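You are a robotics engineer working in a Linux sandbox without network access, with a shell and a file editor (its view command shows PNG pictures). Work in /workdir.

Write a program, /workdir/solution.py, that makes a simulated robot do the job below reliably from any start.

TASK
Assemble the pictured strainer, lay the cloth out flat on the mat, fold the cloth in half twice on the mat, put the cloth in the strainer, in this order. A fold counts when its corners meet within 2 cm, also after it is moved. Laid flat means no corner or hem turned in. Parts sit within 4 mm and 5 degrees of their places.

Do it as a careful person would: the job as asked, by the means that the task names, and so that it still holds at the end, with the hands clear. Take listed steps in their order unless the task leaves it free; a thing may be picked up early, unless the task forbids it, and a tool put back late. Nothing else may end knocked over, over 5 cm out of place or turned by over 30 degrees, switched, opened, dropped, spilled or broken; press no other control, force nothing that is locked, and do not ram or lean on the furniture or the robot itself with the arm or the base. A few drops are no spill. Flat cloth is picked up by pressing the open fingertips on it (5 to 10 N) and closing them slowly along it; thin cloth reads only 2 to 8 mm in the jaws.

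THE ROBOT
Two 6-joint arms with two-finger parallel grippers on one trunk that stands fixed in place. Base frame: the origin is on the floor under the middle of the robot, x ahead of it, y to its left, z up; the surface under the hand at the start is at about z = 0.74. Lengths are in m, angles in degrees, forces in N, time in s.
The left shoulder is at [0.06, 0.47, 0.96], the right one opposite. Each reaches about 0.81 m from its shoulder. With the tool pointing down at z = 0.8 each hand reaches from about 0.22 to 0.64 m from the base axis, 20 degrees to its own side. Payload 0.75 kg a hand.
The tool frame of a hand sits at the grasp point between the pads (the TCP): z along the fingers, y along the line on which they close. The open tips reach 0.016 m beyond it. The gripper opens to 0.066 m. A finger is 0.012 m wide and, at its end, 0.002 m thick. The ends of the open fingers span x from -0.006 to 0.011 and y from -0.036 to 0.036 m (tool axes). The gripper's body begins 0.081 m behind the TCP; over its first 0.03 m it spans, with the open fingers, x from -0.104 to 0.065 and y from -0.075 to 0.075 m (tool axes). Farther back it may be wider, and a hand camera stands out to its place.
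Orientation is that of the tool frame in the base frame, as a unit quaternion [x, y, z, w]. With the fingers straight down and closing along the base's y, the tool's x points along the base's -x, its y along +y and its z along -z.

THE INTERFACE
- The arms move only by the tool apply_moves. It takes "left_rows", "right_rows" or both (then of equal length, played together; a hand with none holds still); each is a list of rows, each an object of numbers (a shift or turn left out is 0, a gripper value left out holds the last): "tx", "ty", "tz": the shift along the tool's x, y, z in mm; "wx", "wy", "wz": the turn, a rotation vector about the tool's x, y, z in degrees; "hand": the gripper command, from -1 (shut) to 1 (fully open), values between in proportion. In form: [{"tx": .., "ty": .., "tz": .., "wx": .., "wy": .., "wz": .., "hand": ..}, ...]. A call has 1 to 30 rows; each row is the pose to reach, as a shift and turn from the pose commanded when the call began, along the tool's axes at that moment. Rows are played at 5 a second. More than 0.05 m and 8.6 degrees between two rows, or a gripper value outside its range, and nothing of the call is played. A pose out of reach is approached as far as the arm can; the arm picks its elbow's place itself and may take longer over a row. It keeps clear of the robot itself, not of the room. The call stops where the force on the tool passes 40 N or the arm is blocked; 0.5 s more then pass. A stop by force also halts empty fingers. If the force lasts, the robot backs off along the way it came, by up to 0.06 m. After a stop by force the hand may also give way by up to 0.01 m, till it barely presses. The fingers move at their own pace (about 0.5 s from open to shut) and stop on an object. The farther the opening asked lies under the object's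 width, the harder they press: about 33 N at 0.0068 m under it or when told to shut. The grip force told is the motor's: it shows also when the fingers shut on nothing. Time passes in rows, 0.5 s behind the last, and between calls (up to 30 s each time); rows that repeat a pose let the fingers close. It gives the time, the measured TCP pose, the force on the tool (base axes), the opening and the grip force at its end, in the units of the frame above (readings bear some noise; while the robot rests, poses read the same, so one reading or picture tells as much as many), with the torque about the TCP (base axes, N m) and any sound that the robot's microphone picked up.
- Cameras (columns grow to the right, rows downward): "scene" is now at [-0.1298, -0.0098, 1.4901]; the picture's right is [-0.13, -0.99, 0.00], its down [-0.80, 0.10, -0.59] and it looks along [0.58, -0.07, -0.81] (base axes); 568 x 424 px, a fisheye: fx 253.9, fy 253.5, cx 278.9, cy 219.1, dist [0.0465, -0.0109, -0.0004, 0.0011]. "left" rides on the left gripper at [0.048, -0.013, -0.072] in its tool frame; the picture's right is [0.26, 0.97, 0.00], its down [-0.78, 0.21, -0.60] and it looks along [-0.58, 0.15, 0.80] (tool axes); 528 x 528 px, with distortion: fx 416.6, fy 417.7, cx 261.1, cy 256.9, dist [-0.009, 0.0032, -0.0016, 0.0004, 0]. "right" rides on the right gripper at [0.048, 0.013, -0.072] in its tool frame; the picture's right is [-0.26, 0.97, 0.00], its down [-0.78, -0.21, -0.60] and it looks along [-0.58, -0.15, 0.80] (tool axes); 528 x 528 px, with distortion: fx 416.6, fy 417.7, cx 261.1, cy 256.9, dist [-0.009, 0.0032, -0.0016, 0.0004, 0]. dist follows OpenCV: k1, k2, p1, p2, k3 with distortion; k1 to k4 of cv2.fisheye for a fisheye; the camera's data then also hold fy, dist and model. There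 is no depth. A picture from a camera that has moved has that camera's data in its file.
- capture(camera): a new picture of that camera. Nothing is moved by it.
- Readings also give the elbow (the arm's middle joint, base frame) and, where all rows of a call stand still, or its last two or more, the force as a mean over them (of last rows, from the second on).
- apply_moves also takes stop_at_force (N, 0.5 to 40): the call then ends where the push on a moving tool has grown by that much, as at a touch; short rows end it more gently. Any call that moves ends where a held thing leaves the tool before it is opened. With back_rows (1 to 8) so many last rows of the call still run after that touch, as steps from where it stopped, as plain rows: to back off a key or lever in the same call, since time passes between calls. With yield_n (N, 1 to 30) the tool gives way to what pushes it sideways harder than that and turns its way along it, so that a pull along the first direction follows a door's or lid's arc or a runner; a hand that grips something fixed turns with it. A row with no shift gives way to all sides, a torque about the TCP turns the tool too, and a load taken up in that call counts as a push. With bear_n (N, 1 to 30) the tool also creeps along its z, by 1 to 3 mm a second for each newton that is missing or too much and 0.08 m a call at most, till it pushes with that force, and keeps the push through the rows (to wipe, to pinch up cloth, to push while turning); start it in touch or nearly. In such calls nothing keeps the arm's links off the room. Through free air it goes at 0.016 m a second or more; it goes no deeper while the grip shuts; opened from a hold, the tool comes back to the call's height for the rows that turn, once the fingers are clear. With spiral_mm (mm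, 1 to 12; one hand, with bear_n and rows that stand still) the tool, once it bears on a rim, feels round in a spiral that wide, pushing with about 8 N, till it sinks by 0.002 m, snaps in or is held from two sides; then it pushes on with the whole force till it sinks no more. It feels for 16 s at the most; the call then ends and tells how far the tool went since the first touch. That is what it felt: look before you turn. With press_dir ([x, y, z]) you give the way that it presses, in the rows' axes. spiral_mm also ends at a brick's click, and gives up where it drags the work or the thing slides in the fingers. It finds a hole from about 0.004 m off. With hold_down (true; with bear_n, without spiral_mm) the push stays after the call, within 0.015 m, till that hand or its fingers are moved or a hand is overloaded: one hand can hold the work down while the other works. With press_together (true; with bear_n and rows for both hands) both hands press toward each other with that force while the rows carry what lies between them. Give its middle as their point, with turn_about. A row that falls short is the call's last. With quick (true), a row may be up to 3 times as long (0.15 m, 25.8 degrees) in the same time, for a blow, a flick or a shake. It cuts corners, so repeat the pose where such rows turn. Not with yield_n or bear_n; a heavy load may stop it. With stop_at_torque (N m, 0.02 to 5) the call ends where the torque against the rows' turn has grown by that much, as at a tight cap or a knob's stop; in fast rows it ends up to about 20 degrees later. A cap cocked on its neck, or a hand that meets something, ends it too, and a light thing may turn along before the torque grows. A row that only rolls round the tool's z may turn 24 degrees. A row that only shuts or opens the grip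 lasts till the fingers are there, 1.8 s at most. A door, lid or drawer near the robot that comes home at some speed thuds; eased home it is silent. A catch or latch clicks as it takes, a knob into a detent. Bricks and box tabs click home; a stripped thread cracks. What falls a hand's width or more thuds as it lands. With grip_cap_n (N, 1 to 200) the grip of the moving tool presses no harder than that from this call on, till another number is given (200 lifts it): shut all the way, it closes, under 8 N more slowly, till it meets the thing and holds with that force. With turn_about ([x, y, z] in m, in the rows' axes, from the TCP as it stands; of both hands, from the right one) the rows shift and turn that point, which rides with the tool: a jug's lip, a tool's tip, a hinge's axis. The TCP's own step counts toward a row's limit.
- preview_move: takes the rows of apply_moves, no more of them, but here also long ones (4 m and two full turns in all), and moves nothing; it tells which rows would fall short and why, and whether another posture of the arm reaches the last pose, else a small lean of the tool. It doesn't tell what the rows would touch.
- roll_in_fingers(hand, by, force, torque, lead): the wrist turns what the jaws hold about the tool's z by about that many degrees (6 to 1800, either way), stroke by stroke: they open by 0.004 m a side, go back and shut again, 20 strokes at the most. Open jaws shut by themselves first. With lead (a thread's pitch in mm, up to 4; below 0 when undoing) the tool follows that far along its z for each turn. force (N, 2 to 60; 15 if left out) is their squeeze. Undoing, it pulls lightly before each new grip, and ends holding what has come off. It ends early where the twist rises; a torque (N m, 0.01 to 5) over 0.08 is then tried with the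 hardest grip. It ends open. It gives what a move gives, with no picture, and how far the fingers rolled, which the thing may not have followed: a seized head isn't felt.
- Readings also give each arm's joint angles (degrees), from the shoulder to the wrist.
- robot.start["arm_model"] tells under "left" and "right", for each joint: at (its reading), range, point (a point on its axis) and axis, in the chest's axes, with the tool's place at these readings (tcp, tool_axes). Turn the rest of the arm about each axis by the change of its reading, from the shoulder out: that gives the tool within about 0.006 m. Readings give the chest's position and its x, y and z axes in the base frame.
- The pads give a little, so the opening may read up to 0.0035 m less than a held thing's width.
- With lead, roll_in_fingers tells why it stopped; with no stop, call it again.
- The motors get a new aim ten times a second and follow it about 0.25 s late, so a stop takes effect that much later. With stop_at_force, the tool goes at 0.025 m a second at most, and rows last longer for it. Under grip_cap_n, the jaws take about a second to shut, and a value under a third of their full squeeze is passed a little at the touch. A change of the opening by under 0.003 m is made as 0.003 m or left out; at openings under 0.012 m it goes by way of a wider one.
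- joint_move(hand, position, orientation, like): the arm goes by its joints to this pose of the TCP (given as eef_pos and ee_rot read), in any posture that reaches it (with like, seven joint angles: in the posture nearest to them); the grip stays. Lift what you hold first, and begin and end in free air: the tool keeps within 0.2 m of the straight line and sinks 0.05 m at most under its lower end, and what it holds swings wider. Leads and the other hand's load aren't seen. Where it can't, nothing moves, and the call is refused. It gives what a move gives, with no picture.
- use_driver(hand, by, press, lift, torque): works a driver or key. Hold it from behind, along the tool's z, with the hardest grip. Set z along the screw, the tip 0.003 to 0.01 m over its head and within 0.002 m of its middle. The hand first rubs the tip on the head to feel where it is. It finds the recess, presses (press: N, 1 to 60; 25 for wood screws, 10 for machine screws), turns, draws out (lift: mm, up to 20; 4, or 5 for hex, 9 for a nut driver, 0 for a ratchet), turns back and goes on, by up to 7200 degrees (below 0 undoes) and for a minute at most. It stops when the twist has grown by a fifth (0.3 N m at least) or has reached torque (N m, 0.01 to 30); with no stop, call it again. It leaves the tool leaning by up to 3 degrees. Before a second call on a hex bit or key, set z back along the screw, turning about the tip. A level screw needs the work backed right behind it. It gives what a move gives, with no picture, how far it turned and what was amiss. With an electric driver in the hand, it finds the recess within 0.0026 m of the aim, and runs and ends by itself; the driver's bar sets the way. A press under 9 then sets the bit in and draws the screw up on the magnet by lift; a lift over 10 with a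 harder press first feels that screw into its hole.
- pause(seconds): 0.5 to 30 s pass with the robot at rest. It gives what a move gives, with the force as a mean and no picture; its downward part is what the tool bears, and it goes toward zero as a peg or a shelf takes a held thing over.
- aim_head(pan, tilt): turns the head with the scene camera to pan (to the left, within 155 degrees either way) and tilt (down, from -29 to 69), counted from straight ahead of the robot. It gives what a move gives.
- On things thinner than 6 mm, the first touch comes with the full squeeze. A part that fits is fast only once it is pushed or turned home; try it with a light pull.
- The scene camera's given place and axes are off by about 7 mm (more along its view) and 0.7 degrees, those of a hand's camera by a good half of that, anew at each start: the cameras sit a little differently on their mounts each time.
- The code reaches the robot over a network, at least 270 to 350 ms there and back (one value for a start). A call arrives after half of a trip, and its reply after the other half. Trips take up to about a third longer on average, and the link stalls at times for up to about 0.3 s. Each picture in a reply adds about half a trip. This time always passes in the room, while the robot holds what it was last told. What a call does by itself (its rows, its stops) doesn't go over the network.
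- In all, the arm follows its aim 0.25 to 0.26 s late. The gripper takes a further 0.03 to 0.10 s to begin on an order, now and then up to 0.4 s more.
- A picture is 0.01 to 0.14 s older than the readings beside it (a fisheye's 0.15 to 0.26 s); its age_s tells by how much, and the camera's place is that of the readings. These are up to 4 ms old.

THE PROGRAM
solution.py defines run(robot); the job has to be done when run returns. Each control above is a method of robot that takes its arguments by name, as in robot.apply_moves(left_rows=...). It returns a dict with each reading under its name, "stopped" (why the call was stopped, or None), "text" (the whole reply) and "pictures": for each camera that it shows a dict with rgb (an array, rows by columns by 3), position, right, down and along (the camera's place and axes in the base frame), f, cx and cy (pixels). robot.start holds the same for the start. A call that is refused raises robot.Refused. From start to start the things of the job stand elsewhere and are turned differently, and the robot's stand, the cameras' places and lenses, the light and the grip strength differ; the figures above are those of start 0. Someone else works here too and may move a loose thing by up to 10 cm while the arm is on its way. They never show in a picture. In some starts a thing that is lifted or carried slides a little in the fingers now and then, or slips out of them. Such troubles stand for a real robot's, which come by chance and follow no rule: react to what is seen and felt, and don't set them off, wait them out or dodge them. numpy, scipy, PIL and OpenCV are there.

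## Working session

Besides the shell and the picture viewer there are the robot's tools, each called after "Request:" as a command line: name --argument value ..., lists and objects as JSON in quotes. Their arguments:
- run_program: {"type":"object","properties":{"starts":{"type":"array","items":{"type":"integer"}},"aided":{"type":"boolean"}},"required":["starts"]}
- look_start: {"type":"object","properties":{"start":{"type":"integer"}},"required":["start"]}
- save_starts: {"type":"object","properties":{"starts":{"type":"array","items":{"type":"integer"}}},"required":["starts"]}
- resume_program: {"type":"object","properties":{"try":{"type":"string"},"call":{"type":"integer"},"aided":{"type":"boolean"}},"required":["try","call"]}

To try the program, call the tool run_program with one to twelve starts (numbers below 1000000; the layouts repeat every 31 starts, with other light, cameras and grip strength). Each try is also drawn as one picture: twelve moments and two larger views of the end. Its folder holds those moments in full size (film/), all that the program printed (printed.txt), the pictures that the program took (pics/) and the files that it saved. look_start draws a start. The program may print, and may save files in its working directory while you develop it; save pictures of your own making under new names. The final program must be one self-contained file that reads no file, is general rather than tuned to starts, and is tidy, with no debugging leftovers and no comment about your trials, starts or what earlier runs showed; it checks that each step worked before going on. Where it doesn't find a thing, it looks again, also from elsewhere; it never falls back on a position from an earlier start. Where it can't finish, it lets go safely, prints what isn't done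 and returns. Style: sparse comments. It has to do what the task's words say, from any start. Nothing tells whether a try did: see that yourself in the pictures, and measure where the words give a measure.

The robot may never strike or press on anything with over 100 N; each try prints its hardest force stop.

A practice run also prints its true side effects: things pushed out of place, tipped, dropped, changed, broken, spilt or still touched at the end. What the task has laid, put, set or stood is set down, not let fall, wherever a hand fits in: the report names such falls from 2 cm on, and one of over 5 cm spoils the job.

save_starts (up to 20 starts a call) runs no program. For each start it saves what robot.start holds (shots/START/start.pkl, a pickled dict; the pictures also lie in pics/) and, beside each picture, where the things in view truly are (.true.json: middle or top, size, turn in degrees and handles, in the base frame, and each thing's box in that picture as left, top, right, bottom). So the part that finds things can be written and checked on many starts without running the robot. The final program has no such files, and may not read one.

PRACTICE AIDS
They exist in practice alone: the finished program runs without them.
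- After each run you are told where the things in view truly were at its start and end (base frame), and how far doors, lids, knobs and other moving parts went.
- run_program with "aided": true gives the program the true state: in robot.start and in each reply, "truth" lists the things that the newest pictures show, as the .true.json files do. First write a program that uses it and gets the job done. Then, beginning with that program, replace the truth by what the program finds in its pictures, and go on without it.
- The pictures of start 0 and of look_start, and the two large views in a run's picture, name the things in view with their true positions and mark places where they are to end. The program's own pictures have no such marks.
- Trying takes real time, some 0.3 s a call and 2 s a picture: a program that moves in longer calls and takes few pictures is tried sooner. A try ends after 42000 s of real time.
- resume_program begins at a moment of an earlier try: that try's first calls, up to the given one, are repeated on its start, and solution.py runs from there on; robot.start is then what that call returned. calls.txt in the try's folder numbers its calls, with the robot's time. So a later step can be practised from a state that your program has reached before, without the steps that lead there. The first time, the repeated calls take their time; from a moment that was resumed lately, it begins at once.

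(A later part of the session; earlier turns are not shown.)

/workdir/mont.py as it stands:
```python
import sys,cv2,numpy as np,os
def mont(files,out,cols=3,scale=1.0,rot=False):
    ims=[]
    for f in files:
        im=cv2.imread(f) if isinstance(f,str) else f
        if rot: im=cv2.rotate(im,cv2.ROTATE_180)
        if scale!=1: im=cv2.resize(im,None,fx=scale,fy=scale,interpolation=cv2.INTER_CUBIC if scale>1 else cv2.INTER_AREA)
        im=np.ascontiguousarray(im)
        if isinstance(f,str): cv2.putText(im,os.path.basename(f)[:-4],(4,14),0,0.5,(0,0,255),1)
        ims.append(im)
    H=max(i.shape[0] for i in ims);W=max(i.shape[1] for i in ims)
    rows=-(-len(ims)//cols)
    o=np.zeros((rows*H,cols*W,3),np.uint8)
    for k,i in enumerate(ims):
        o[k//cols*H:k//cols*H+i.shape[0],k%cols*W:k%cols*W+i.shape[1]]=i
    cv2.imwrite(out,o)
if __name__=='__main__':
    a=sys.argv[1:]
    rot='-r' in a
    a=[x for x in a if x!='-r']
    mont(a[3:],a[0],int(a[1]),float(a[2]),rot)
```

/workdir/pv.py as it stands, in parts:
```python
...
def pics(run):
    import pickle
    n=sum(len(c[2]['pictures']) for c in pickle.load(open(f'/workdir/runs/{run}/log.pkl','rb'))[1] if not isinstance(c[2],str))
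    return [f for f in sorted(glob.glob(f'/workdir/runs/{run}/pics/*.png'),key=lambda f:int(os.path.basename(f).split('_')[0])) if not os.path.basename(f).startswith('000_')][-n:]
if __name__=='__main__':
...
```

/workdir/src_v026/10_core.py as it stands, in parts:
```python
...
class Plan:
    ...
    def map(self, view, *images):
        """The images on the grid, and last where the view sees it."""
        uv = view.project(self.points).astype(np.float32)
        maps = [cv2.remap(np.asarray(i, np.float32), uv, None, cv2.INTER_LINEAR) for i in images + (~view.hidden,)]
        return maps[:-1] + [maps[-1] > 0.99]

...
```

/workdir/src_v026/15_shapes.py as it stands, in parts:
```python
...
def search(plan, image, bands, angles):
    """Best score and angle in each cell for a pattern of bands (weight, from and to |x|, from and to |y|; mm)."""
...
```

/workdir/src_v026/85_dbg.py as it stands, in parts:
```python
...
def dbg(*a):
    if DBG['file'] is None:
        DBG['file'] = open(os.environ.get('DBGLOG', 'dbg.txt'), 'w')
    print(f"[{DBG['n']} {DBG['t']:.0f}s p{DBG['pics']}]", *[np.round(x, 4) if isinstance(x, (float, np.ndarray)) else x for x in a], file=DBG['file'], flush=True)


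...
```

Request:
run_program --starts '[0,1,3,4,5,7,8,9,10,11]' --aided true

```text
start 0: the program ran to its end; ended at 497 s after 223 calls; force stops 0; side effects: none; picture: runs/027_start0/film.png
truly, at the start (base frame, m): bearer rail middle [0.568, -0.399, 0.757], turned -91.0 degrees; bearer rail middle [0.756, -0.447, 0.757], turned -93.0 degrees; bearer rail middle [0.659, -0.173, 0.757], turned -86.0 degrees; strainer middle [0.387, 0.274, 0.758], turned -86.0 degrees; cloth middle [0.605, 0.208, 0.757], its own corners [[0.647, 0.301, 0.741], [0.632, 0.202, 0.741], [0.604, 0.084, 0.748], [0.618, 0.283, 0.747]], 27% lying open; mat top [0.453, -0.05, 0.744], turned 90.0 degrees; strain sieve top [0.387, 0.274, 0.751], turned -86.0 degrees; stoneware dish middle [0.398, -0.375, 0.765], turned -90.0 degrees
truly, at the end (base frame, m): bearer rail middle [0.568, -0.399, 0.757], turned -91.0 degrees; bearer rail middle [0.756, -0.447, 0.757], turned -93.0 degrees; bearer rail middle [0.659, -0.173, 0.757], turned -86.0 degrees; strainer middle [0.362, 0.539, 0.758], turned -87.0 degrees; cloth middle [0.382, 0.0, 0.751], its own corners [[0.33, -0.026, 0.745], [0.344, -0.065, 0.745], [0.343, -0.061, 0.745], [0.325, -0.043, 0.758]], 26% lying open; mat top [0.453, -0.05, 0.744], turned 90.0 degrees; strain sieve top [0.362, 0.539, 0.751], turned -87.0 degrees; stoneware dish middle [0.398, -0.375, 0.765], turned -90.0 degrees

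start 1: the program ran to its end; ended at 538 s after 240 calls; force stops 0; side effects: none; picture: runs/027_start1/film.png
truly, at the start (base frame, m): bearer rail middle [0.558, -0.252, 0.757], turned -96.0 degrees; bearer rail middle [0.716, -0.315, 0.757], turned -87.0 degrees; bearer rail middle [0.633, -0.25, 0.757], turned -81.0 degrees; strainer middle [0.381, 0.395, 0.758], turned -84.0 degrees; cloth middle [0.584, 0.402, 0.755], its own corners [[0.677, 0.468, 0.742], [0.644, 0.372, 0.741], [0.53, 0.336, 0.741], [0.572, 0.469, 0.774]], 31% lying open; mat top [0.453, 0.1, 0.744], turned 90.0 degrees; strain sieve top [0.381, 0.395, 0.751], turned -84.0 degrees
truly, at the end (base frame, m): bearer rail middle [0.558, -0.252, 0.757], turned -96.0 degrees; bearer rail middle [0.716, -0.315, 0.757], turned -87.0 degrees; bearer rail middle [0.633, -0.25, 0.757], turned -81.0 degrees; strainer middle [0.362, 0.541, 0.758], turned -84.0 degrees; cloth middle [0.398, 0.008, 0.749], its own corners [[0.337, 0.076, 0.746], [0.341, 0.072, 0.745], [0.357, 0.06, 0.775], [0.356, 0.063, 0.755]], 28% lying open; mat top [0.453, 0.1, 0.744], turned 90.0 degrees; strain sieve top [0.362, 0.541, 0.751], turned -84.0 degrees; stoneware dish middle [0.398, -0.225, 0.765], turned -90.0 degrees

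start 3: the program ran to its end; ended at 442 s after 200 calls; force stops 0; side effects: none; picture: runs/027_start3/film.png
truly, at the start (base frame, m): bearer rail middle [0.552, -0.363, 0.757], turned -89.0 degrees; bearer rail middle [0.601, -0.381, 0.757], turned -90.0 degrees; bearer rail middle [0.692, -0.368, 0.757], turned -91.0 degrees; strainer middle [0.378, 0.307, 0.758], turned 7.0 degrees; cloth middle [0.599, 0.244, 0.757], its own corners [[0.668, 0.329, 0.741], [0.64, 0.242, 0.741], [0.576, 0.154, 0.741], [0.602, 0.232, 0.781]], 29% lying open; mat top [0.453, -0.05, 0.744], turned 90.0 degrees; strain sieve top [0.378, 0.307, 0.751], turned 7.0 degrees
truly, at the end (base frame, m): bearer rail middle [0.552, -0.363, 0.757], turned -89.0 degrees; bearer rail middle [0.601, -0.381, 0.757], turned -90.0 degrees; bearer rail middle [0.692, -0.368, 0.757], turned -91.0 degrees; strainer middle [0.351, 0.589, 0.758], turned 7.0 degrees; cloth middle [0.484, -0.035, 0.747], its own corners [[0.431, 0.112, 0.746], [0.407, -0.153, 0.753], [0.428, -0.173, 0.757], [0.425, 0.098, 0.751]], 51% lying open; mat top [0.453, -0.05, 0.744], turned 90.0 degrees; strain sieve top [0.351, 0.589, 0.751], turned 7.0 degrees; stoneware dish middle [0.398, -0.375, 0.765], turned -90.0 degrees

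start 4: the program ran to its end; ended at 495 s after 214 calls; force stops 0; side effects: none; picture: runs/027_start4/film.png
truly, at the start (base frame, m): bearer rail middle [0.549, -0.298, 0.757], turned -89.0 degrees; bearer rail middle [0.6, -0.284, 0.757], turned -87.0 degrees; bearer rail middle [0.706, -0.346, 0.757], turned -76.0 degrees; strainer middle [0.381, 0.453, 0.758], turned 7.0 degrees; cloth middle [0.604, 0.359, 0.758], its own corners [[0.682, 0.435, 0.741], [0.678, 0.334, 0.741], [0.567, 0.3, 0.741], [0.618, 0.408, 0.765]], 28% lying open; mat top [0.453, 0.05, 0.744], turned 90.0 degrees; strain sieve top [0.381, 0.453, 0.751], turned 7.0 degrees; stoneware dish middle [0.398, -0.275, 0.765], turned -90.0 degrees; leaflet middle [0.728, 0.028, 0.873], turned -90.0 degrees
truly, at the end (base frame, m): bearer rail middle [0.549, -0.298, 0.757], turned -89.0 degrees; bearer rail middle [0.6, -0.284, 0.757], turned -87.0 degrees; bearer rail middle [0.706, -0.346, 0.757], turned -76.0 degrees; strainer middle [0.367, 0.548, 0.758], turned 7.0 degrees; cloth middle [0.393, 0.308, 0.751], its own corners [[0.461, 0.226, 0.762], [0.298, 0.311, 0.754], [0.289, 0.307, 0.767], [0.374, 0.287, 0.762]], 27% lying open; mat top [0.453, 0.05, 0.744], turned 90.0 degrees; strain sieve top [0.367, 0.548, 0.751], turned 7.0 degrees; stoneware dish middle [0.398, -0.275, 0.765], turned -90.0 degrees

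start 5: the program ran to its end; ended at 559 s after 235 calls; force stops 0; side effects: none; picture: runs/027_start5/film.png
truly, at the start (base frame, m): bearer rail middle [0.554, -0.361, 0.757], turned -89.0 degrees; bearer rail middle [0.635, -0.387, 0.757], turned -93.0 degrees; bearer rail middle [0.71, -0.41, 0.757], turned 96.0 degrees; strainer middle [0.372, 0.295, 0.758], turned -94.0 degrees; cloth middle [0.617, 0.239, 0.763], its own corners [[0.661, 0.328, 0.741], [0.643, 0.229, 0.741], [0.601, 0.123, 0.746], [0.646, 0.312, 0.765]], 22% lying open; mat top [0.453, -0.05, 0.744], turned 90.0 degrees; strain sieve top [0.372, 0.295, 0.751], turned -94.0 degrees; stoneware dish middle [0.398, -0.375, 0.765], turned -90.0 degrees
truly, at the end (base frame, m): bearer rail middle [0.554, -0.361, 0.757], turned -89.0 degrees; bearer rail middle [0.635, -0.387, 0.757], turned -93.0 degrees; bearer rail middle [0.71, -0.41, 0.757], turned 96.0 degrees; strainer middle [0.357, 0.546, 0.758], turned -94.0 degrees; cloth middle [0.4, 0.012, 0.752], its own corners [[0.405, -0.08, 0.75], [0.336, -0.023, 0.745], [0.355, -0.04, 0.746], [0.342, -0.047, 0.763]], 28% lying open; mat top [0.453, -0.05, 0.744], turned 90.0 degrees; strain sieve top [0.357, 0.546, 0.751], turned -94.0 degrees; stoneware dish middle [0.398, -0.375, 0.765], turned -90.0 degrees

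start 7: the program ran to its end; ended at 529 s after 232 calls; force stops 0; side effects: none; picture: runs/027_start7/film.png
truly, at the start (base frame, m): bearer rail middle [0.557, -0.435, 0.757], turned -92.0 degrees; bearer rail middle [0.603, -0.37, 0.757], turned -90.0 degrees; bearer rail middle [0.653, -0.29, 0.757], turned -98.0 degrees; strainer middle [0.385, 0.282, 0.758], turned -84.0 degrees; cloth middle [0.596, 0.262, 0.756], its own corners [[0.646, 0.353, 0.741], [0.627, 0.245, 0.741], [0.562, 0.154, 0.741], [0.618, 0.323, 0.742]], 25% lying open; mat top [0.453, -0.05, 0.744], turned 90.0 degrees; strain sieve top [0.385, 0.282, 0.751], turned -84.0 degrees; stoneware dish middle [0.398, -0.375, 0.765], turned -90.0 degrees
truly, at the end (base frame, m): bearer rail middle [0.557, -0.435, 0.757], turned -92.0 degrees; bearer rail middle [0.603, -0.37, 0.757], turned -90.0 degrees; bearer rail middle [0.653, -0.29, 0.757], turned -98.0 degrees; strainer middle [0.369, 0.542, 0.758], turned -85.0 degrees; cloth middle [0.344, -0.021, 0.749], its own corners [[0.525, -0.059, 0.75], [0.291, -0.027, 0.762], [0.316, 0.002, 0.75], [0.3, -0.181, 0.746]], 60% lying open; mat top [0.453, -0.05, 0.744], turned 90.0 degrees; strain sieve top [0.369, 0.542, 0.751], turned -85.0 degrees

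start 8: the program ran to its end; ended at 451 s after 195 calls; force stops 0; side effects: none; picture: runs/027_start8/film.png
truly, at the start (base frame, m): bearer rail middle [0.551, -0.399, 0.757], turned -88.0 degrees; bearer rail middle [0.601, -0.373, 0.757], turned -92.0 degrees; bearer rail middle [0.677, -0.373, 0.757], turned -80.0 degrees; strainer middle [0.381, 0.253, 0.758], turned -94.0 degrees; cloth middle [0.566, 0.271, 0.756], its own corners [[0.646, 0.341, 0.741], [0.645, 0.252, 0.747], [0.518, 0.185, 0.741], [0.494, 0.319, 0.783]], 31% lying open; mat top [0.453, -0.05, 0.744], turned 90.0 degrees; strain sieve top [0.381, 0.253, 0.751], turned -94.0 degrees; stoneware dish middle [0.398, -0.375, 0.765], turned -90.0 degrees
truly, at the end (base frame, m): bearer rail middle [0.551, -0.399, 0.757], turned -88.0 degrees; bearer rail middle [0.601, -0.373, 0.757], turned -92.0 degrees; bearer rail middle [0.677, -0.373, 0.757], turned -80.0 degrees; strainer middle [0.372, 0.541, 0.758], turned -94.0 degrees; cloth middle [0.397, 0.288, 0.752], its own corners [[0.305, 0.243, 0.741], [0.424, 0.248, 0.748], [0.343, 0.279, 0.765], [0.405, 0.301, 0.758]], 26% lying open; mat top [0.453, -0.05, 0.744], turned 90.0 degrees; strain sieve top [0.372, 0.541, 0.751], turned -94.0 degrees; stoneware dish middle [0.398, -0.375, 0.765], turned -90.0 degrees

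start 9: the program ran to its end; ended at 615 s after 270 calls; force stops 0; side effects: none; picture: runs/027_start9/film.png
truly, at the start (base frame, m): bearer rail middle [0.545, -0.376, 0.757], turned -92.0 degrees; bearer rail middle [0.601, -0.354, 0.757], turned -83.0 degrees; bearer rail middle [0.679, -0.311, 0.757], turned 91.0 degrees; strainer middle [0.392, 0.32, 0.758], turned -93.0 degrees; cloth middle [0.601, 0.298, 0.757], its own corners [[0.647, 0.389, 0.741], [0.63, 0.29, 0.741], [0.591, 0.186, 0.766], [0.613, 0.357, 0.742]], 27% lying open; mat top [0.453, 0.0, 0.744], turned 90.0 degrees; strain sieve top [0.392, 0.32, 0.751], turned -93.0 degrees
truly, at the end (base frame, m): bearer rail middle [0.545, -0.376, 0.757], turned -92.0 degrees; bearer rail middle [0.601, -0.354, 0.757], turned -83.0 degrees; bearer rail middle [0.679, -0.311, 0.757], turned 91.0 degrees; strainer middle [0.364, 0.533, 0.758], turned -95.0 degrees; cloth middle [0.384, -0.015, 0.754], its own corners [[0.333, 0.056, 0.745], [0.342, 0.032, 0.755], [0.337, 0.011, 0.745], [0.336, 0.061, 0.745]], 26% lying open; mat top [0.453, 0.0, 0.744], turned 90.0 degrees; strain sieve top [0.364, 0.533, 0.751], turned -95.0 degrees; stoneware dish middle [0.398, -0.325, 0.765], turned -90.0 degrees

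start 10: the program ran to its end; ended at 519 s after 220 calls; force stops 0; side effects: none; picture: runs/027_start10/film.png
truly, at the start (base frame, m): bearer rail middle [0.553, -0.378, 0.757], turned -89.0 degrees; bearer rail middle [0.626, -0.403, 0.757], turned -81.0 degrees; bearer rail middle [0.718, -0.412, 0.757], turned 87.0 degrees; strainer middle [0.389, 0.314, 0.758], turned 0.0 degrees; cloth middle [0.626, 0.264, 0.758], its own corners [[0.682, 0.347, 0.741], [0.649, 0.247, 0.741], [0.588, 0.17, 0.761], [0.64, 0.342, 0.743]], 25% lying open; mat top [0.453, -0.05, 0.744], turned 90.0 degrees; strain sieve top [0.389, 0.314, 0.751], turned 0.0 degrees
truly, at the end (base frame, m): bearer rail middle [0.553, -0.378, 0.757], turned -89.0 degrees; bearer rail middle [0.626, -0.403, 0.757], turned -81.0 degrees; bearer rail middle [0.718, -0.412, 0.757], turned 87.0 degrees; strainer middle [0.366, 0.543, 0.758], turned -1.0 degrees; cloth middle [0.384, -0.043, 0.749], its own corners [[0.269, 0.056, 0.767], [0.333, -0.149, 0.753], [0.486, -0.193, 0.756], [0.508, 0.072, 0.745]], 72% lying open; mat top [0.453, -0.05, 0.744], turned 90.0 degrees; strain sieve top [0.366, 0.543, 0.751], turned -1.0 degrees; stoneware dish middle [0.398, -0.375, 0.765], turned -90.0 degrees

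start 11: the program ran to its end; ended at 471 s after 207 calls; force stops 0; side effects: none; picture: runs/027_start11/film.png
truly, at the start (base frame, m): bearer rail middle [0.549, -0.353, 0.757], turned 88.0 degrees; bearer rail middle [0.602, -0.261, 0.757], turned -95.0 degrees; bearer rail middle [0.673, -0.314, 0.757], turned -93.0 degrees; strainer middle [0.38, 0.384, 0.758], turned -85.0 degrees; cloth middle [0.59, 0.355, 0.762], its own corners [[0.643, 0.438, 0.741], [0.619, 0.343, 0.741], [0.57, 0.251, 0.743], [0.612, 0.408, 0.742]], 23% lying open; mat top [0.453, 0.05, 0.744], turned 90.0 degrees; strain sieve top [0.38, 0.384, 0.751], turned -85.0 degrees; stoneware dish middle [0.398, -0.275, 0.765], turned -90.0 degrees
truly, at the end (base frame, m): bearer rail middle [0.549, -0.353, 0.757], turned 88.0 degrees; bearer rail middle [0.602, -0.261, 0.757], turned -95.0 degrees; bearer rail middle [0.673, -0.314, 0.757], turned -93.0 degrees; strainer middle [0.369, 0.539, 0.758], turned -86.0 degrees; cloth middle [0.348, 0.01, 0.751], its own corners [[0.378, 0.057, 0.745], [0.345, -0.146, 0.746], [0.478, 0.01, 0.749], [0.306, 0.158, 0.745]], 46% lying open; mat top [0.453, 0.05, 0.744], turned 90.0 degrees; strain sieve top [0.369, 0.539, 0.751], turned -86.0 degrees; stoneware dish middle [0.398, -0.275, 0.765], turned -90.0 degrees
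```

```bash
cd /workdir; for s in 0 1 3 4 5 7 8 9 10 11; do echo "== $s"; grep -hE "\] (Z |FOLD1|STOW|stow|TROUBLE|STOPPED|FAILED|zed|seen off|OVERTIME)|VARIANT" runs/027_start$s/dbg.txt | sed -E "s/VARIANT ([0-9]+ [0-9]+).*('zopen[^,]*),.*('zslide[^,]*),.*('zlow[^,]*),.*/V \1 \2 \3 \4/; s/(FOLD1 open [0-9.]+ gaps .*) most.*/\1/; s/, /,/g; s/^\[([0-9]+) [0-9]+s p([0-9]+)\]/p\2/" | grep -vE 'Z (apex|over)|^p[0-9]+ zed' | cut -c1-150; done | head -150
```

```text
== 0
p1 V 0 0 'zopen': 0.044 'zslide': False 'zlow': 0.011
p23 FOLD1 open 0.51 gaps [([0,7,-2],4),([-5,9,-14],1)]
p23 seen off [[1.0,1.0,3.0],[1.0,-6.0,5.0]] [[2.0,13.0,0.0],[6.0,4.0,14.0]]
p23 Z before held [0,-7,2] free [5,-9,14] h-f [-6,269,-3] h-tip [32,189,-284] f-tip [38,-80,-281] f [321,-206,8] most 277 [65.8,66.0]
p23 Z gathered held [0,3,8] free [5,-9,13] h-f [-2,235,2] h-tip [-12,3,4] f-tip [-10,-232,2] f [324,-181,8] most 241 [3.1,6.2]
p24 Z hung held [-2,-3,0] free [17,-4,1] h-f [2,-26,246] h-tip [0,-12,0] f-tip [-2,14,-247] f [303,-34,32] most 248 [2.9,3.6]
p25 Z dragged held [-1,-3,0] free [-2,-13,-13] h-f [228,-20,18] h-tip [0,-12,-1] f-tip [-229,7,-18] f [316,-39,8] most 231 [2.9,3.4]
p26 Z laid held [-1,-3,1] free [-2,-13,-13] h-f [26,-19,4] h-tip [1,-12,-1] f-tip [-26,7,-5] f [317,-41,8] most 36 [2.9,3.6]
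p27 Z released held [1,-3,2] free [0,-11,-10] h-f [10,-22,2] h-tip [6,9,-117] f-tip [-4,31,-119] f [315,-42,6] most 31 [45.8,45.8]
p29 stow [0.39  0.    0.744] fence
p29 Z S before held [1,-3,2] free [0,-11,-10] h-f [10,-22,2] h-tip [5,190,-140] f-tip [-5,212,-142] f [315,-42,6] most 31 [65.8,65.8]
p29 Z S gathered held [1,-2,1] free [-2,-1,-16] h-f [20,-14,-2] h-tip [8,-11,8] f-tip [-12,4,10] f [350,-7,12] most 26 [65.8,6.2]
p30 Z S hung held [1,-3,1] free [4,13,-12] h-f [20,-15,-2] h-tip [7,-13,3] f-tip [-14,2,5] f [471,97,200] most 30 [65.8,4.7]
p31 Z S laid held [2,-2,2] free [0,4,-18] h-f [20,-15,1] h-tip [8,-10,9] f-tip [-12,5,8] f [355,-21,19] most 29 [65.8,4.7]
p31 Z S released held [1,-4,0] free [5,17,-13] h-f [16,-28,-6] h-tip [5,-15,-123] f-tip [-12,14,-116] f [334,-33,8] most 41 [65.8,59.8]
p33 V 0 1 'zopen': 0.044 'zslide': True 'zlow': 0.017
p33 OVERTIME
== 1
p1 V 1 0 'zopen': 0.044 'zslide': True 'zlow': 0.017
p26 FOLD1 open 0.5 gaps [([-2,5,-12],1),([0,5,-2],1)]
p26 seen off [[1.0,3.0,0.0],[3.0,-2.0,12.0]] [[4.0,-2.0,0.0],[4.0,-7.0,2.0]]
p26 Z before held [2,-5,12] free [0,-5,2] h-f [6,-270,5] h-tip [4,-157,-286] f-tip [-2,113,-291] f [312,233,2] most 275 [65.9,65.9]
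p26 Z gathered held [0,1,26] free [0,-4,2] h-f [17,-224,11] h-tip [-5,-1,6] f-tip [-21,223,-5] f [309,221,2] most 227 [2.6,8.5]
p27 Z hung held [-5,-9,26] free [5,-12,3] h-f [-3,-12,258] h-tip [-2,2,7] f-tip [1,14,-251] f [303,76,22] most 273 [2.6,2.6]
p28 Z dragged held [2,-9,26] free [2,-1,-2] h-f [233,-20,30] h-tip [0,3,7] f-tip [-233,23,-23] f [304,89,3] most 240 [2.6,2.6]
p29 Z laid held [0,-8,27] free [2,-2,-1] h-f [35,-24,22] h-tip [0,2,8] f-tip [-36,26,-14] f [304,89,4] most 57 [2.6,2.6]
p30 Z released held [-11,-2,20] free [2,-1,-2] h-f [22,-18,10] h-tip [11,-15,-110] f-tip [-12,4,-120] f [304,89,4] most 34 [46.2,45.9]
p32 stow [0.39  0.02  0.744] pleat
p32 Z S before held [-11,-2,20] free [2,-1,-2] h-f [22,-18,10] h-tip [13,203,-123] f-tip [-9,221,-133] f [304,89,4] most 34 [65.9,65.9]
p32 Z S gathered held [9,0,22] free [-3,2,-1] h-f [16,3,24] h-tip [10,8,21] f-tip [-6,4,-2] f [328,59,2] most 41 [65.9,4.8]
p33 Z S hung held [9,-2,22] free [-7,-1,-10] h-f [16,4,31] h-tip [11,7,22] f-tip [-5,2,-9] f [481,-74,169] most 52 [65.9,4.8]
p34 Z S laid held [9,0,22] free [-8,-2,-8] h-f [16,6,29] h-tip [10,8,21] f-tip [-6,2,-8] f [369,36,5] most 51 [65.9,4.8]
p34 Z S released held [1,-3,20] free [4,-4,-1] h-f [18,-12,20] h-tip [-15,27,-102] f-tip [-32,39,-121] f [342,74,2] most 38 [65.9,59.9]
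p36 stow [0.39  0.02  0.744] hem
p36 TROUBLE no plan
p38 V 1 1 'zopen': 0.036 'zslide': False 'zlow': 0.011
p38 OVERTIME
== 3
p1 V 3 0 'zopen': 0.036 'zslide': False 'zlow': 0.017
p14 FOLD1 open 0.51 gaps [([0,2,-15],5),([-2,2,-1],3)]
p14 seen off [[4.0,2.0,2.0],[6.0,0.0,3.0]] [[4.0,5.0,4.0],[4.0,3.0,19.0]]
p14 Z before held [2,-2,1] free [0,-2,15] h-f [5,269,-9] h-tip [52,151,-284] f-tip [48,-118,-275] f [318,-206,12] most 271 [65.3,65.5]
p14 STOPPED stopped in row 4 (left hand): the held thing left the tool; the commanded pose is now the measured one
p16 V 3 1 'zopen': 0.044 'zslide': True 'zlow': 0.011
p16 STOPPED stopped in row 4 (right hand): the held thing left the tool; the commanded pose is now the measured one
p20 OVERTIME
== 4
p1 V 4 0 'zopen': 0.044 'zslide': True 'zlow': 0.011
p18 FOLD1 open 0.53 gaps [([-1,-5,-4],4),([-2,-7,-13],1)]
p18 seen off [[2.0,-2.0,0.0],[4.0,6.0,13.0]] [[0.0,-4.0,3.0],[1.0,0.0,7.0]]
p18 Z before held [2,7,13] free [1,5,4] h-f [3,-275,2] h-tip [40,-192,-276] f-tip [37,83,-277] f [305,208,6] most 281 [65.9,65.8]
p18 Z gathered held [4,6,23] free [0,4,5] h-f [8,-238,11] h-tip [-13,0,12] f-tip [-21,238,1] f [301,205,6] most 243 [8.1,6.9]
p19 Z hung held [-2,-6,21] free [17,16,14] h-f [-4,17,270] h-tip [-2,12,13] f-tip [2,-5,-257] f [297,43,20] most 287 [2.4,3.8]
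p20 Z dragged held [2,-5,21] free [13,34,2] h-f [242,15,36] h-tip [0,13,12] f-tip [-242,-2,-24] f [294,46,2] most 255 [2.4,3.8]
p21 Z laid held [2,-5,22] free [12,35,0] h-f [44,14,23] h-tip [0,14,13] f-tip [-44,0,-10] f [290,49,1] most 67 [2.4,3.8]
p22 Z released held [3,-1,16] free [12,34,0] h-f [16,13,11] h-tip [-7,-6,-111] f-tip [-22,-20,-122] f [289,50,1] most 42 [45.8,45.9]
p24 V 4 1 'zopen': 0.044 'zslide': False 'zlow': 0.017
p31 OVERTIME
== 5
p1 V 5 0 'zopen': 0.044 'zslide': True 'zlow': 0.017
p22 FOLD1 open 0.53 gaps [([4,11,0],5),([1,6,-12],1)]
p22 seen off [[6.0,1.0,4.0],[1.0,-10.0,4.0]] [[3.0,9.0,0.0],[2.0,3.0,12.0]]
p22 Z before held [-4,-11,0] free [-1,-6,12] h-f [3,272,-2] h-tip [30,192,-288] f-tip [26,-80,-286] f [313,-212,7] most 281 [65.9,65.9]
p22 Z gathered held [-1,-2,25] free [0,-6,11] h-f [15,236,7] h-tip [-12,2,7] f-tip [-27,-234,0] f [303,-202,6] most 240 [9.0,2.9]
p23 Z hung held [-2,5,24] free [24,-14,3] h-f [4,-8,258] h-tip [-1,-10,9] f-tip [-4,-3,-250] f [296,-53,32] most 272 [3.8,2.9]
p24 Z dragged held [-3,4,24] free [6,-18,-5] h-f [229,6,20] h-tip [-1,-10,8] f-tip [-229,-16,-12] f [318,-68,12] most 233 [3.8,2.9]
p25 Z laid held [-2,4,25] free [6,-16,-5] h-f [23,9,15] h-tip [0,-10,8] f-tip [-23,-19,-7] f [318,-71,12] most 40 [3.8,2.9]
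p26 Z released held [-19,3,13] free [6,-14,-3] h-f [10,6,7] h-tip [20,4,-108] f-tip [11,-3,-115] f [318,-72,10] most 23 [45.8,45.8]
p28 stow [0.39  0.    0.744] pleat
p28 Z S before held [-19,3,13] free [6,-14,-3] h-f [10,6,7] h-tip [32,-16,-231] f-tip [23,-22,-238] f [318,-72,10] most 23 [65.9,65.9]
p28 Z S gathered held [-2,-4,39] free [16,-23,13] h-f [8,2,23] h-tip [5,-6,27] f-tip [-3,-8,4] f [343,-48,8] most 52 [65.9,4.5]
p29 Z S hung held [-14,-22,30] free [-17,-75,-172] h-f [15,11,112] h-tip [-3,-20,18] f-tip [-18,-31,-94] f [469,65,87] most 216 [65.9,4.2]
p30 Z S laid held [-3,-3,40] free [42,-74,2] h-f [-6,27,32] h-tip [4,-6,27] f-tip [10,-33,-5] f [388,-48,5] most 85 [65.9,4.2]
p30 Z S released held [-13,-7,17] free [68,-58,5] h-f [-22,8,7] h-tip [-24,-32,-112] f-tip [-2,-41,-119] f [374,-57,4] most 89 [65.9,60.2]
p32 V 5 1 'zopen': 0.036 'zslide': True 'zlow': 0.011
p32 OVERTIME
== 7
p1 V 7 0 'zopen': 0.036 'zslide': True 'zlow': 0.017
p21 FOLD1 open 0.51 gaps [([-4,-4,-12],1),([-1,-6,-1],3)]
p21 seen off [[2.0,-4.0,2.0],[3.0,2.0,3.0]] [[2.0,2.0,0.0],[6.0,6.0,12.0]]
p21 Z before held [1,6,1] free [4,4,12] h-f [3,273,-4] h-tip [39,192,-285] f-tip [36,-81,-281] f [307,-212,7] most 278 [66.0,65.9]
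p21 Z gathered held [5,-9,-7] free [5,5,12] h-f [7,245,-2] h-tip [-16,6,0] f-tip [-23,-239,1] f [304,-207,7] most 252 [3.3,2.1]
p22 Z hung held [59,-124,43] free [-3,-21,16] h-f [-38,30,232] h-tip [-31,49,-25] f-tip [7,18,-257] f [301,-29,26] most 264 [3.2,2.0]
p23 Z dragged held [66,-145,3] free [13,-30,0] h-f [212,32,16] h-tip [-34,60,-6] f-tip [-246,28,-21] f [294,-21,2] most 258 [3.2,2.0]
p24 Z laid held [-55,-142,-1] free [14,-31,0] h-f [56,30,12] h-tip [26,58,-3] f-tip [-30,28,-14] f [295,-20,2] most 152 [3.2,2.0]
p25 Z released held [-78,-140,-13] free [14,-32,0] h-f [46,32,6] h-tip [50,79,-118] f-tip [4,47,-124] f [295,-21,1] most 160 [46.2,45.9]
p29 V 7 1 'zopen': 0.044 'zslide': False 'zlow': 0.011
p36 OVERTIME
== 8
p1 V 8 0 'zopen': 0.044 'zslide': True 'zlow': 0.011
p22 FOLD1 open 0.52 gaps [([1,-4,-2],3),([-1,-4,-2],1)]
p22 seen off [[1.0,-2.0,2.0],[0.0,2.0,4.0]] [[0.0,-4.0,0.0],[2.0,-0.0,2.0]]
p22 Z before held [-1,4,2] free [1,4,2] h-f [0,274,2] h-tip [10,137,-288] f-tip [10,-137,-290] f [306,-210,2] most 278 [65.9,65.9]
p22 Z gathered held [-2,0,2] free [1,4,3] h-f [4,241,-2] h-tip [-15,4,-5] f-tip [-19,-237,-3] f [302,-206,2] most 243 [7.8,7.3]
p23 Z hung held [23,-109,62] free [1,-27,17] h-f [-27,33,224] h-tip [-13,39,-33] f-tip [14,6,-256] f [308,-43,14] most 265 [3.8,2.2]
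p24 Z dragged held [70,-90,11] free [20,-35,1] h-f [208,20,15] h-tip [-36,29,-7] f-tip [-244,9,-22] f [282,-39,2] most 257 [3.8,2.2]
p25 Z laid held [-44,-81,9] free [21,-35,0] h-f [70,14,6] h-tip [20,24,-5] f-tip [-50,10,-11] f [284,-39,2] most 109 [3.8,2.2]
p26 Z released held [-56,-83,-1] free [22,-35,1] h-f [65,13,1] h-tip [37,43,-120] f-tip [-28,30,-121] f [284,-39,2] most 110 [46.2,45.6]
p28 V 8 1 'zopen': 0.044 'zslide': True 'zlow': 0.017
p35 OVERTIME
== 9
p1 V 9 0 'zopen': 0.044 'zslide': False 'zlow': 0.017
p21 FOLD1 open 0.52 gaps [([-7,-2,-10],1),([-2,-10,5],7)]
p21 seen off [[5.0,10.0,1.0],[3.0,-0.0,6.0]] [[-5.0,-10.0,0.0],[2.0,-8.0,10.0]]
p21 Z before held [-2,-10,5] free [7,2,10] h-f [-142,-233,-2] h-tip [52,-213,-216] f-tip [194,20,-214] f [437,176,6] most 280 [66.0,65.7]
p21 Z gathered held [3,-3,-20] free [8,2,10] h-f [-120,-214,10] h-tip [-6,5,10] f-tip [114,218,0] f [429,158,6] most 248 [3.0,8.7]
p22 Z hung held [3,-2,-20] free [19,7,0] h-f [-6,-3,261] h-tip [-2,9,9] f-tip [4,12,-252] f [308,58,35] most 271 [3.0,3.9]
p23 Z dragged held [1,-3,-19] free [-3,4,-12] h-f [231,-8,28] h-tip [0,7,10] f-tip [-231,16,-19] f [321,62,7] most 236 [3.0,4.2]
p24 Z laid held [1,-2,-19] free [-3,5,-11] h-f [22,-8,23] h-tip [0,8,10] f-tip [-22,16,-13] f [322,62,6] most 45 [3.0,4.2]
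p25 Z released held [4,-19,-8] free [0,4,-6] h-f [7,-7,17] h-tip [8,-14,-103] f-tip [1,-7,-120] f [321,63,4] most 26 [45.9,46.2]
p27 stow [0.39  0.    0.744] pleat
p27 Z S before held [4,-19,-8] free [0,4,-6] h-f [7,-7,17] h-tip [13,204,-116] f-tip [6,212,-132] f [321,63,4] most 26 [66.0,66.0]
p27 Z S gathered held [-6,-9,12] free [3,11,-1] h-f [2,-11,14] h-tip [-6,-5,14] f-tip [-7,6,0] f [353,39,2] most 29 [66.0,6.0]
p28 Z S hung held [-7,-8,13] free [13,12,-12] h-f [-3,-12,22] h-tip [-6,-4,14] f-tip [-3,8,-9] f [483,-89,169] most 43 [66.0,4.5]
p29 Z S laid held [-7,-8,12] free [12,13,-10] h-f [-1,-12,22] h-tip [-5,-5,14] f-tip [-4,8,-8] f [371,22,6] most 41 [66.0,4.5]
p29 Z S released held [1,-14,13] free [-2,22,-2] h-f [-4,2,8] h-tip [-40,29,-114] f-tip [-36,27,-122] f [338,41,2] most 22 [66.0,60.3]
p31 stow [0.39  0.    0.744] hem
p31 Z S before held [1,-14,13] free [-2,22,-2] h-f [-4,2,8] h-tip [45,131,-201] f-tip [49,129,-208] f [338,41,2] most 22 [66.0,66.0]
p31 Z S gathered held [-8,-5,-23] free [0,0,-17] h-f [0,4,28] h-tip [-28,10,31] f-tip [-28,5,3] f [337,17,10] most 48 [66.0,6.6]
p32 Z S hung held [-11,-3,-20] free [-1,2,-20] h-f [0,4,29] h-tip [-27,3,35] f-tip [-27,0,6] f [460,-96,210] most 49 [66.0,3.9]
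p33 Z S laid held [-11,-4,-21] free [-1,2,-21] h-f [0,3,30] h-tip [-27,3,36] f-tip [-27,0,6] f [332,33,22] most 51 [66.0,3.9]
p33 Z S released held [-7,-12,5] free [5,6,-7] h-f [0,17,6] h-tip [-29,21,-106] f-tip [-28,4,-112] f [325,60,4] most 26 [66.0,55.5]
p35 stow [0.39  0.    0.744] across
p35 Z S before held [-7,-12,5] free [5,6,-7] h-f [0,17,6] h-tip [35,166,-199] f-tip [35,149,-205] f [325,60,4] most 26 [66.0,66.0]
p35 Z S gathered held [0,3,-5] free [0,2,-2] h-f [-2,2,26] h-tip [-13,17,25] f-tip [-11,14,-1] f [336,75,2] most 30 [66.0,6.6]
p36 Z S hung held [0,2,-4] free [0,1,-3] h-f [-5,2,26] h-tip [-16,16,24] f-tip [-11,14,-2] f [476,-81,220] most 30 [66.0,6.6]
p37 Z S laid held [0,2,-4] free [0,0,-4] h-f [-4,4,27] h-tip [-15,17,24] f-tip [-11,13,-3] f [331,63,11] most 31 [66.0,6.6]
p37 Z S released held [-2,0,-7] free [-1,1,-4] h-f [-9,16,14] h-tip [-18,26,-103] f-tip [-9,9,-117] f [330,58,3] most 26 [66.0,50.4]
p39 stow [0.39  0.    0.744] fence
p39 Z S before held [-2,0,-7] free [-1,1,-4] h-f [-9,16,14] h-tip [32,163,-193] f-tip [41,147,-208] f [330,58,3] most 26 [66.0,66.0]
p39 Z S gathered held [-4,-4,-1] free [-3,-2,-16] h-f [5,6,-8] h-tip [-4,-2,-3] f-tip [-9,-8,6] f [368,17,10] most 18 [66.0,5.7]
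p40 Z S hung held [-4,-4,-1] free [-3,-2,-16] h-f [5,7,-8] h-tip [-4,-2,-2] f-tip [-9,-9,6] f [478,-105,194] most 18 [66.0,5.1]
p41 Z S laid held [-3,-4,0] free [-3,-2,-16] h-f [5,7,-9] h-tip [-4,-2,-2] f-tip [-9,-9,7] f [357,16,21] most 19 [66.0,5.1]
p41 Z S released held [-3,-5,0] free [-5,-21,-10] h-f [-5,37,-5] h-tip [-2,17,-123] f-tip [3,-20,-118] f [347,26,6] most 50 [66.0,59.7]
p43 V 9 1 'zopen': 0.036 'zslide': True 'zlow': 0.011
p43 OVERTIME
== 10
p1 V 10 0 'zopen': 0.036 'zslide': True 'zlow': 0.011
p10 STOPPED right hand out of reach,approached as far as the arm can: row 6 (row 6: the arm would meet the robot's body; short by 0.005 m and 2.0 degr
p12 STOPPED right hand out of reach,approached as far as the arm can: row 6 (row 6: the arm would meet the robot's body; short by 0.006 m and 2.0 degr
p21 STOPPED stopped in row 4 (left hand): the held thing left the tool; the commanded pose is now the measured one
p25 TROUBLE no two corners of the cloth are in reach
p38 OVERTIME
== 11
p1 V 11 0 'zopen': 0.036 'zslide': True 'zlow': 0.017
p13 TROUBLE no two corners of the cloth are in reach
p17 STOPPED stopped in row 4 (right hand): the held thing left the tool; the commanded pose is now the measured one
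p29 OVERTIME
```

```bash
cd /workdir && cat > pp.py <<'E'
"""pp.py cols scale RUN_startN:p,p ... : montage of my p-numbered pictures -> v/a.png (hand pictures turned upright with -r)"""
import sys,glob,cv2,numpy as np
rot='-r' in sys.argv; a=[x for x in sys.argv[1:] if x!='-r']; cols,scale=int(a[0]),float(a[1]); ims=[]
for spec in a[2:]:
    run,ps=spec.split(':'); fs=[f for f in sorted(glob.glob(f'runs/{run}/pics/*.png')) if not f.split('/')[-1].startswith('000')]
    for p in ps.split(','):
        im=cv2.imread(fs[int(p)-1])
        if 'scene' in fs[int(p)-1]: im=cv2.resize(im[110:320,175:385],(528,528),interpolation=cv2.INTER_CUBIC)
        elif rot: im=np.ascontiguousarray(im[::-1,::-1])
        im=cv2.resize(im,None,fx=scale,fy=scale,interpolation=cv2.INTER_AREA); cv2.putText(im,f"{run.split('start')[1]}:p{p}",(4,16),0,0.55,(0,255,255),2); ims.append(im)
while len(ims)%cols: ims.append(ims[0]*0)
cv2.imwrite('v/a.png',np.vstack([np.hstack(ims[i:i+cols]) for i in range(0,len(ims),cols)]))
E
python3 pp.py 5 0.6 027_start1:27,28,29,30,31 027_start4:19,20,21,22,23 027_start5:23,24,25,26,27 027_start0:24,25,26,27,28
```

```text
(no output)
```

View /workdir/v/a.png

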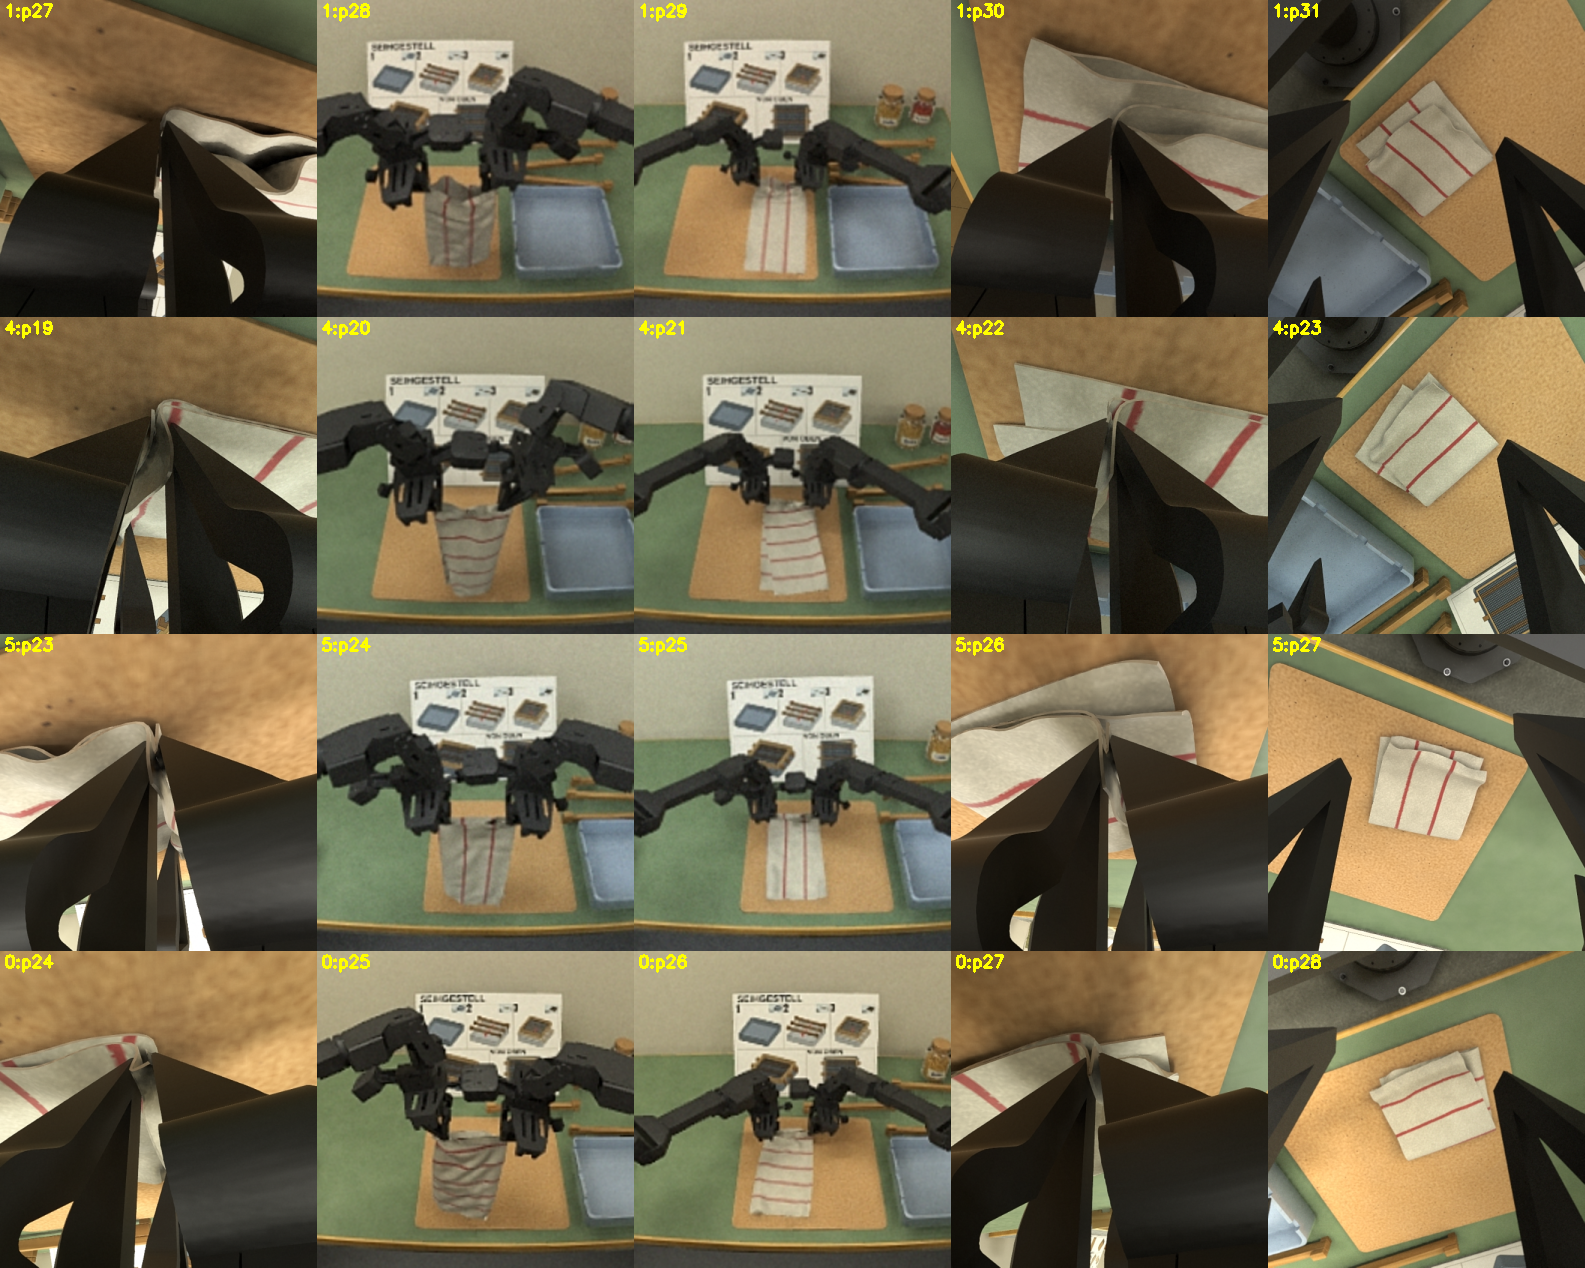

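```bash
cd /workdir && cat > an32.py <<'E'
import glob,re,numpy as np
for d in sorted(glob.glob('runs/02[67]_start*')):
    out=[]
    for l in open(d+'/dbg.txt'):
        w=l.split()
        if len(w)>3 and w[3] in('FLAT','SQUARED','FOLD1','gathered','lifted','laid','opened') and '[[' in l:
            c=np.array(eval(re.search(r'(\[\[.*?\]\])',l)[1]),float)
            if w[3] in('FLAT','SQUARED'):
                up=np.cross(c[1]-c[0],c[2]-c[1])[2]>0; order=np.argsort((np.degrees(np.arctan2(*(c-c.mean(0))[:,1::-1].T))-90)%360)
                n=np.linalg.norm; out.append(f"{w[3][0]}{'+' if up else '-'}{''.join(map(str,order))} {' '.join('%d'%z for z in c[:,2])} d{n(c[0]-c[2])-n(c[1]-c[3]):.0f} s{n(c-np.roll(c,-1,0),axis=1).mean():.0f}")
            elif w[3]=='FOLD1': out.append('F1 '+' '.join('%d'%z for z in c[:,2]))
    print(d[5:],' | '.join(out[:2]+out[-2:]))
E
python3 an32.py; python3 sp.py 4 1.0 170 027_start0:22,23 027_start1:25,26 027_start4:17,18 027_start5:21,22 2>&1 | tail -3; head -12 sp.py
```

```text
026_start0 F-2103 11 1 1 1 d12 s269 | S-2103 4 1 1 1 d7 s273 | S-2103 4 1 1 1 d2 s274 | F1 1 2 4 3
026_start10 F-0321 1 1 2 1 d4 s269 | S-0321 1 1 2 1 d4 s273 | S-0321 1 1 2 1 d4 s273 | F1 6 5 5 8
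026_start11 F-3210 12 1 4 1 d30 s266 | S-3210 7 3 3 1 d16 s271 | S-3210 5 3 3 1 d7 s273 | F1 1 6 8 3
026_start2 
026_start3 F+2301 1 8 1 2 d28 s265 | S+2301 1 6 1 2 d21 s270 | S+2301 1 8 -1 1 d11 s272 | F1 6 1 11 9
026_start4 F+0123 1 1 14 16 d19 s265 | S+0123 1 1 9 13 d2 s273 | S+0123 1 1 9 13 d2 s273 | F1 3 3 1 1
026_start6 
026_start7 F+2301 2 18 2 9 d15 s264 | S+2301 4 14 1 9 d14 s270 | S+2301 4 14 1 9 d9 s272 | F1 3 1 4 15
026_start8 F-2103 15 2 1 1 d9 s263 | S-2103 8 2 1 1 d14 s265 | S-2103 8 2 1 1 d14 s265 | F1 1 6 18 12
026_start9 F+2301 1 1 5 1 d1 s265 | S+2301 1 2 4 1 d1 s270 | S+2301 1 2 3 1 d8 s271 | F1 2 1 7 3
027_start0 F-1032 12 1 2 13 d16 s264 | S-1032 10 1 1 11 d13 s267 | S-1032 10 1 1 11 d13 s267 | F1 15 6 4 1
027_start1 F+1230 9 1 4 13 d10 s266 | S+1230 4 1 2 12 d11 s269 | S+1230 4 1 2 12 d11 s269 | F1 1 3 13 1
027_start10 
027_start11 
027_start3 F-3210 1 6 11 1 d7 s262 | S-3210 1 3 10 1 d2 s266 | S-3210 1 3 10 1 d2 s266 | F1 3 5 20 4
027_start4 F+0123 4 18 11 4 d17 s268 | S+0123 3 12 7 1 d9 s275 | S+0123 3 12 7 1 d9 s275 | F1 8 14 1 4
027_start5 F+3012 6 16 17 1 d9 s262 | S+3012 3 16 15 1 d15 s266 | S+3012 3 16 15 1 d15 s266 | F1 13 1 5 5
027_start7 F-2103 1 16 1 13 d20 s268 | S-2103 1 11 1 13 d16 s270 | S-2103 1 11 1 13 d16 s270 | F1 1 13 4 3
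027_start8 F-2103 2 1 1 2 d0 s269 | S-2103 2 1 1 1 d6 s274 | S-2103 2 1 1 1 d6 s274 | F1 1 3 5 3
027_start9 F+2301 12 24 9 1 d11 s264 | S+2301 11 14 9 1 d5 s269 | S+2301 11 14 9 1 d5 s269 | F1 7 1 11 2
    res = empty((N,) + dimensions, dtype=dtype)
numpy._core._exceptions._ArrayMemoryError: Unable to allocate 3.43 TiB for an array with shape (2, 485715, 485715) and data type int64
"""sp.py cols scale half RUN:p,p ... : plan views of the sights that end with these pictures, true corners marked with their height"""
import sv,sys,cv2,numpy as np
from mont import mont
m=sv.m; ims=[]; half=float(sys.argv[3])
for spec in sys.argv[4:]:
    run,idx=spec.split(':'); mat,get,S=sv.load(run)
    for p in map(int,idx.split(',')):
        i,vs,centre,c=[s for s in S if s[0]<=p][-1]
        views=[get(j) for j in vs]
        plan=m.Plan(m.at((c.max(0)+c.min(0))/2,m.MAT_TOP),half,half,0.0007); im=np.ascontiguousarray(sv.mosaic(views,plan)[::-1,::-1])
        for k,q in enumerate(c):
            u=tuple(plan.shape[0]-1-int(x) for x in np.round(plan.cell(q))[::-1])
```

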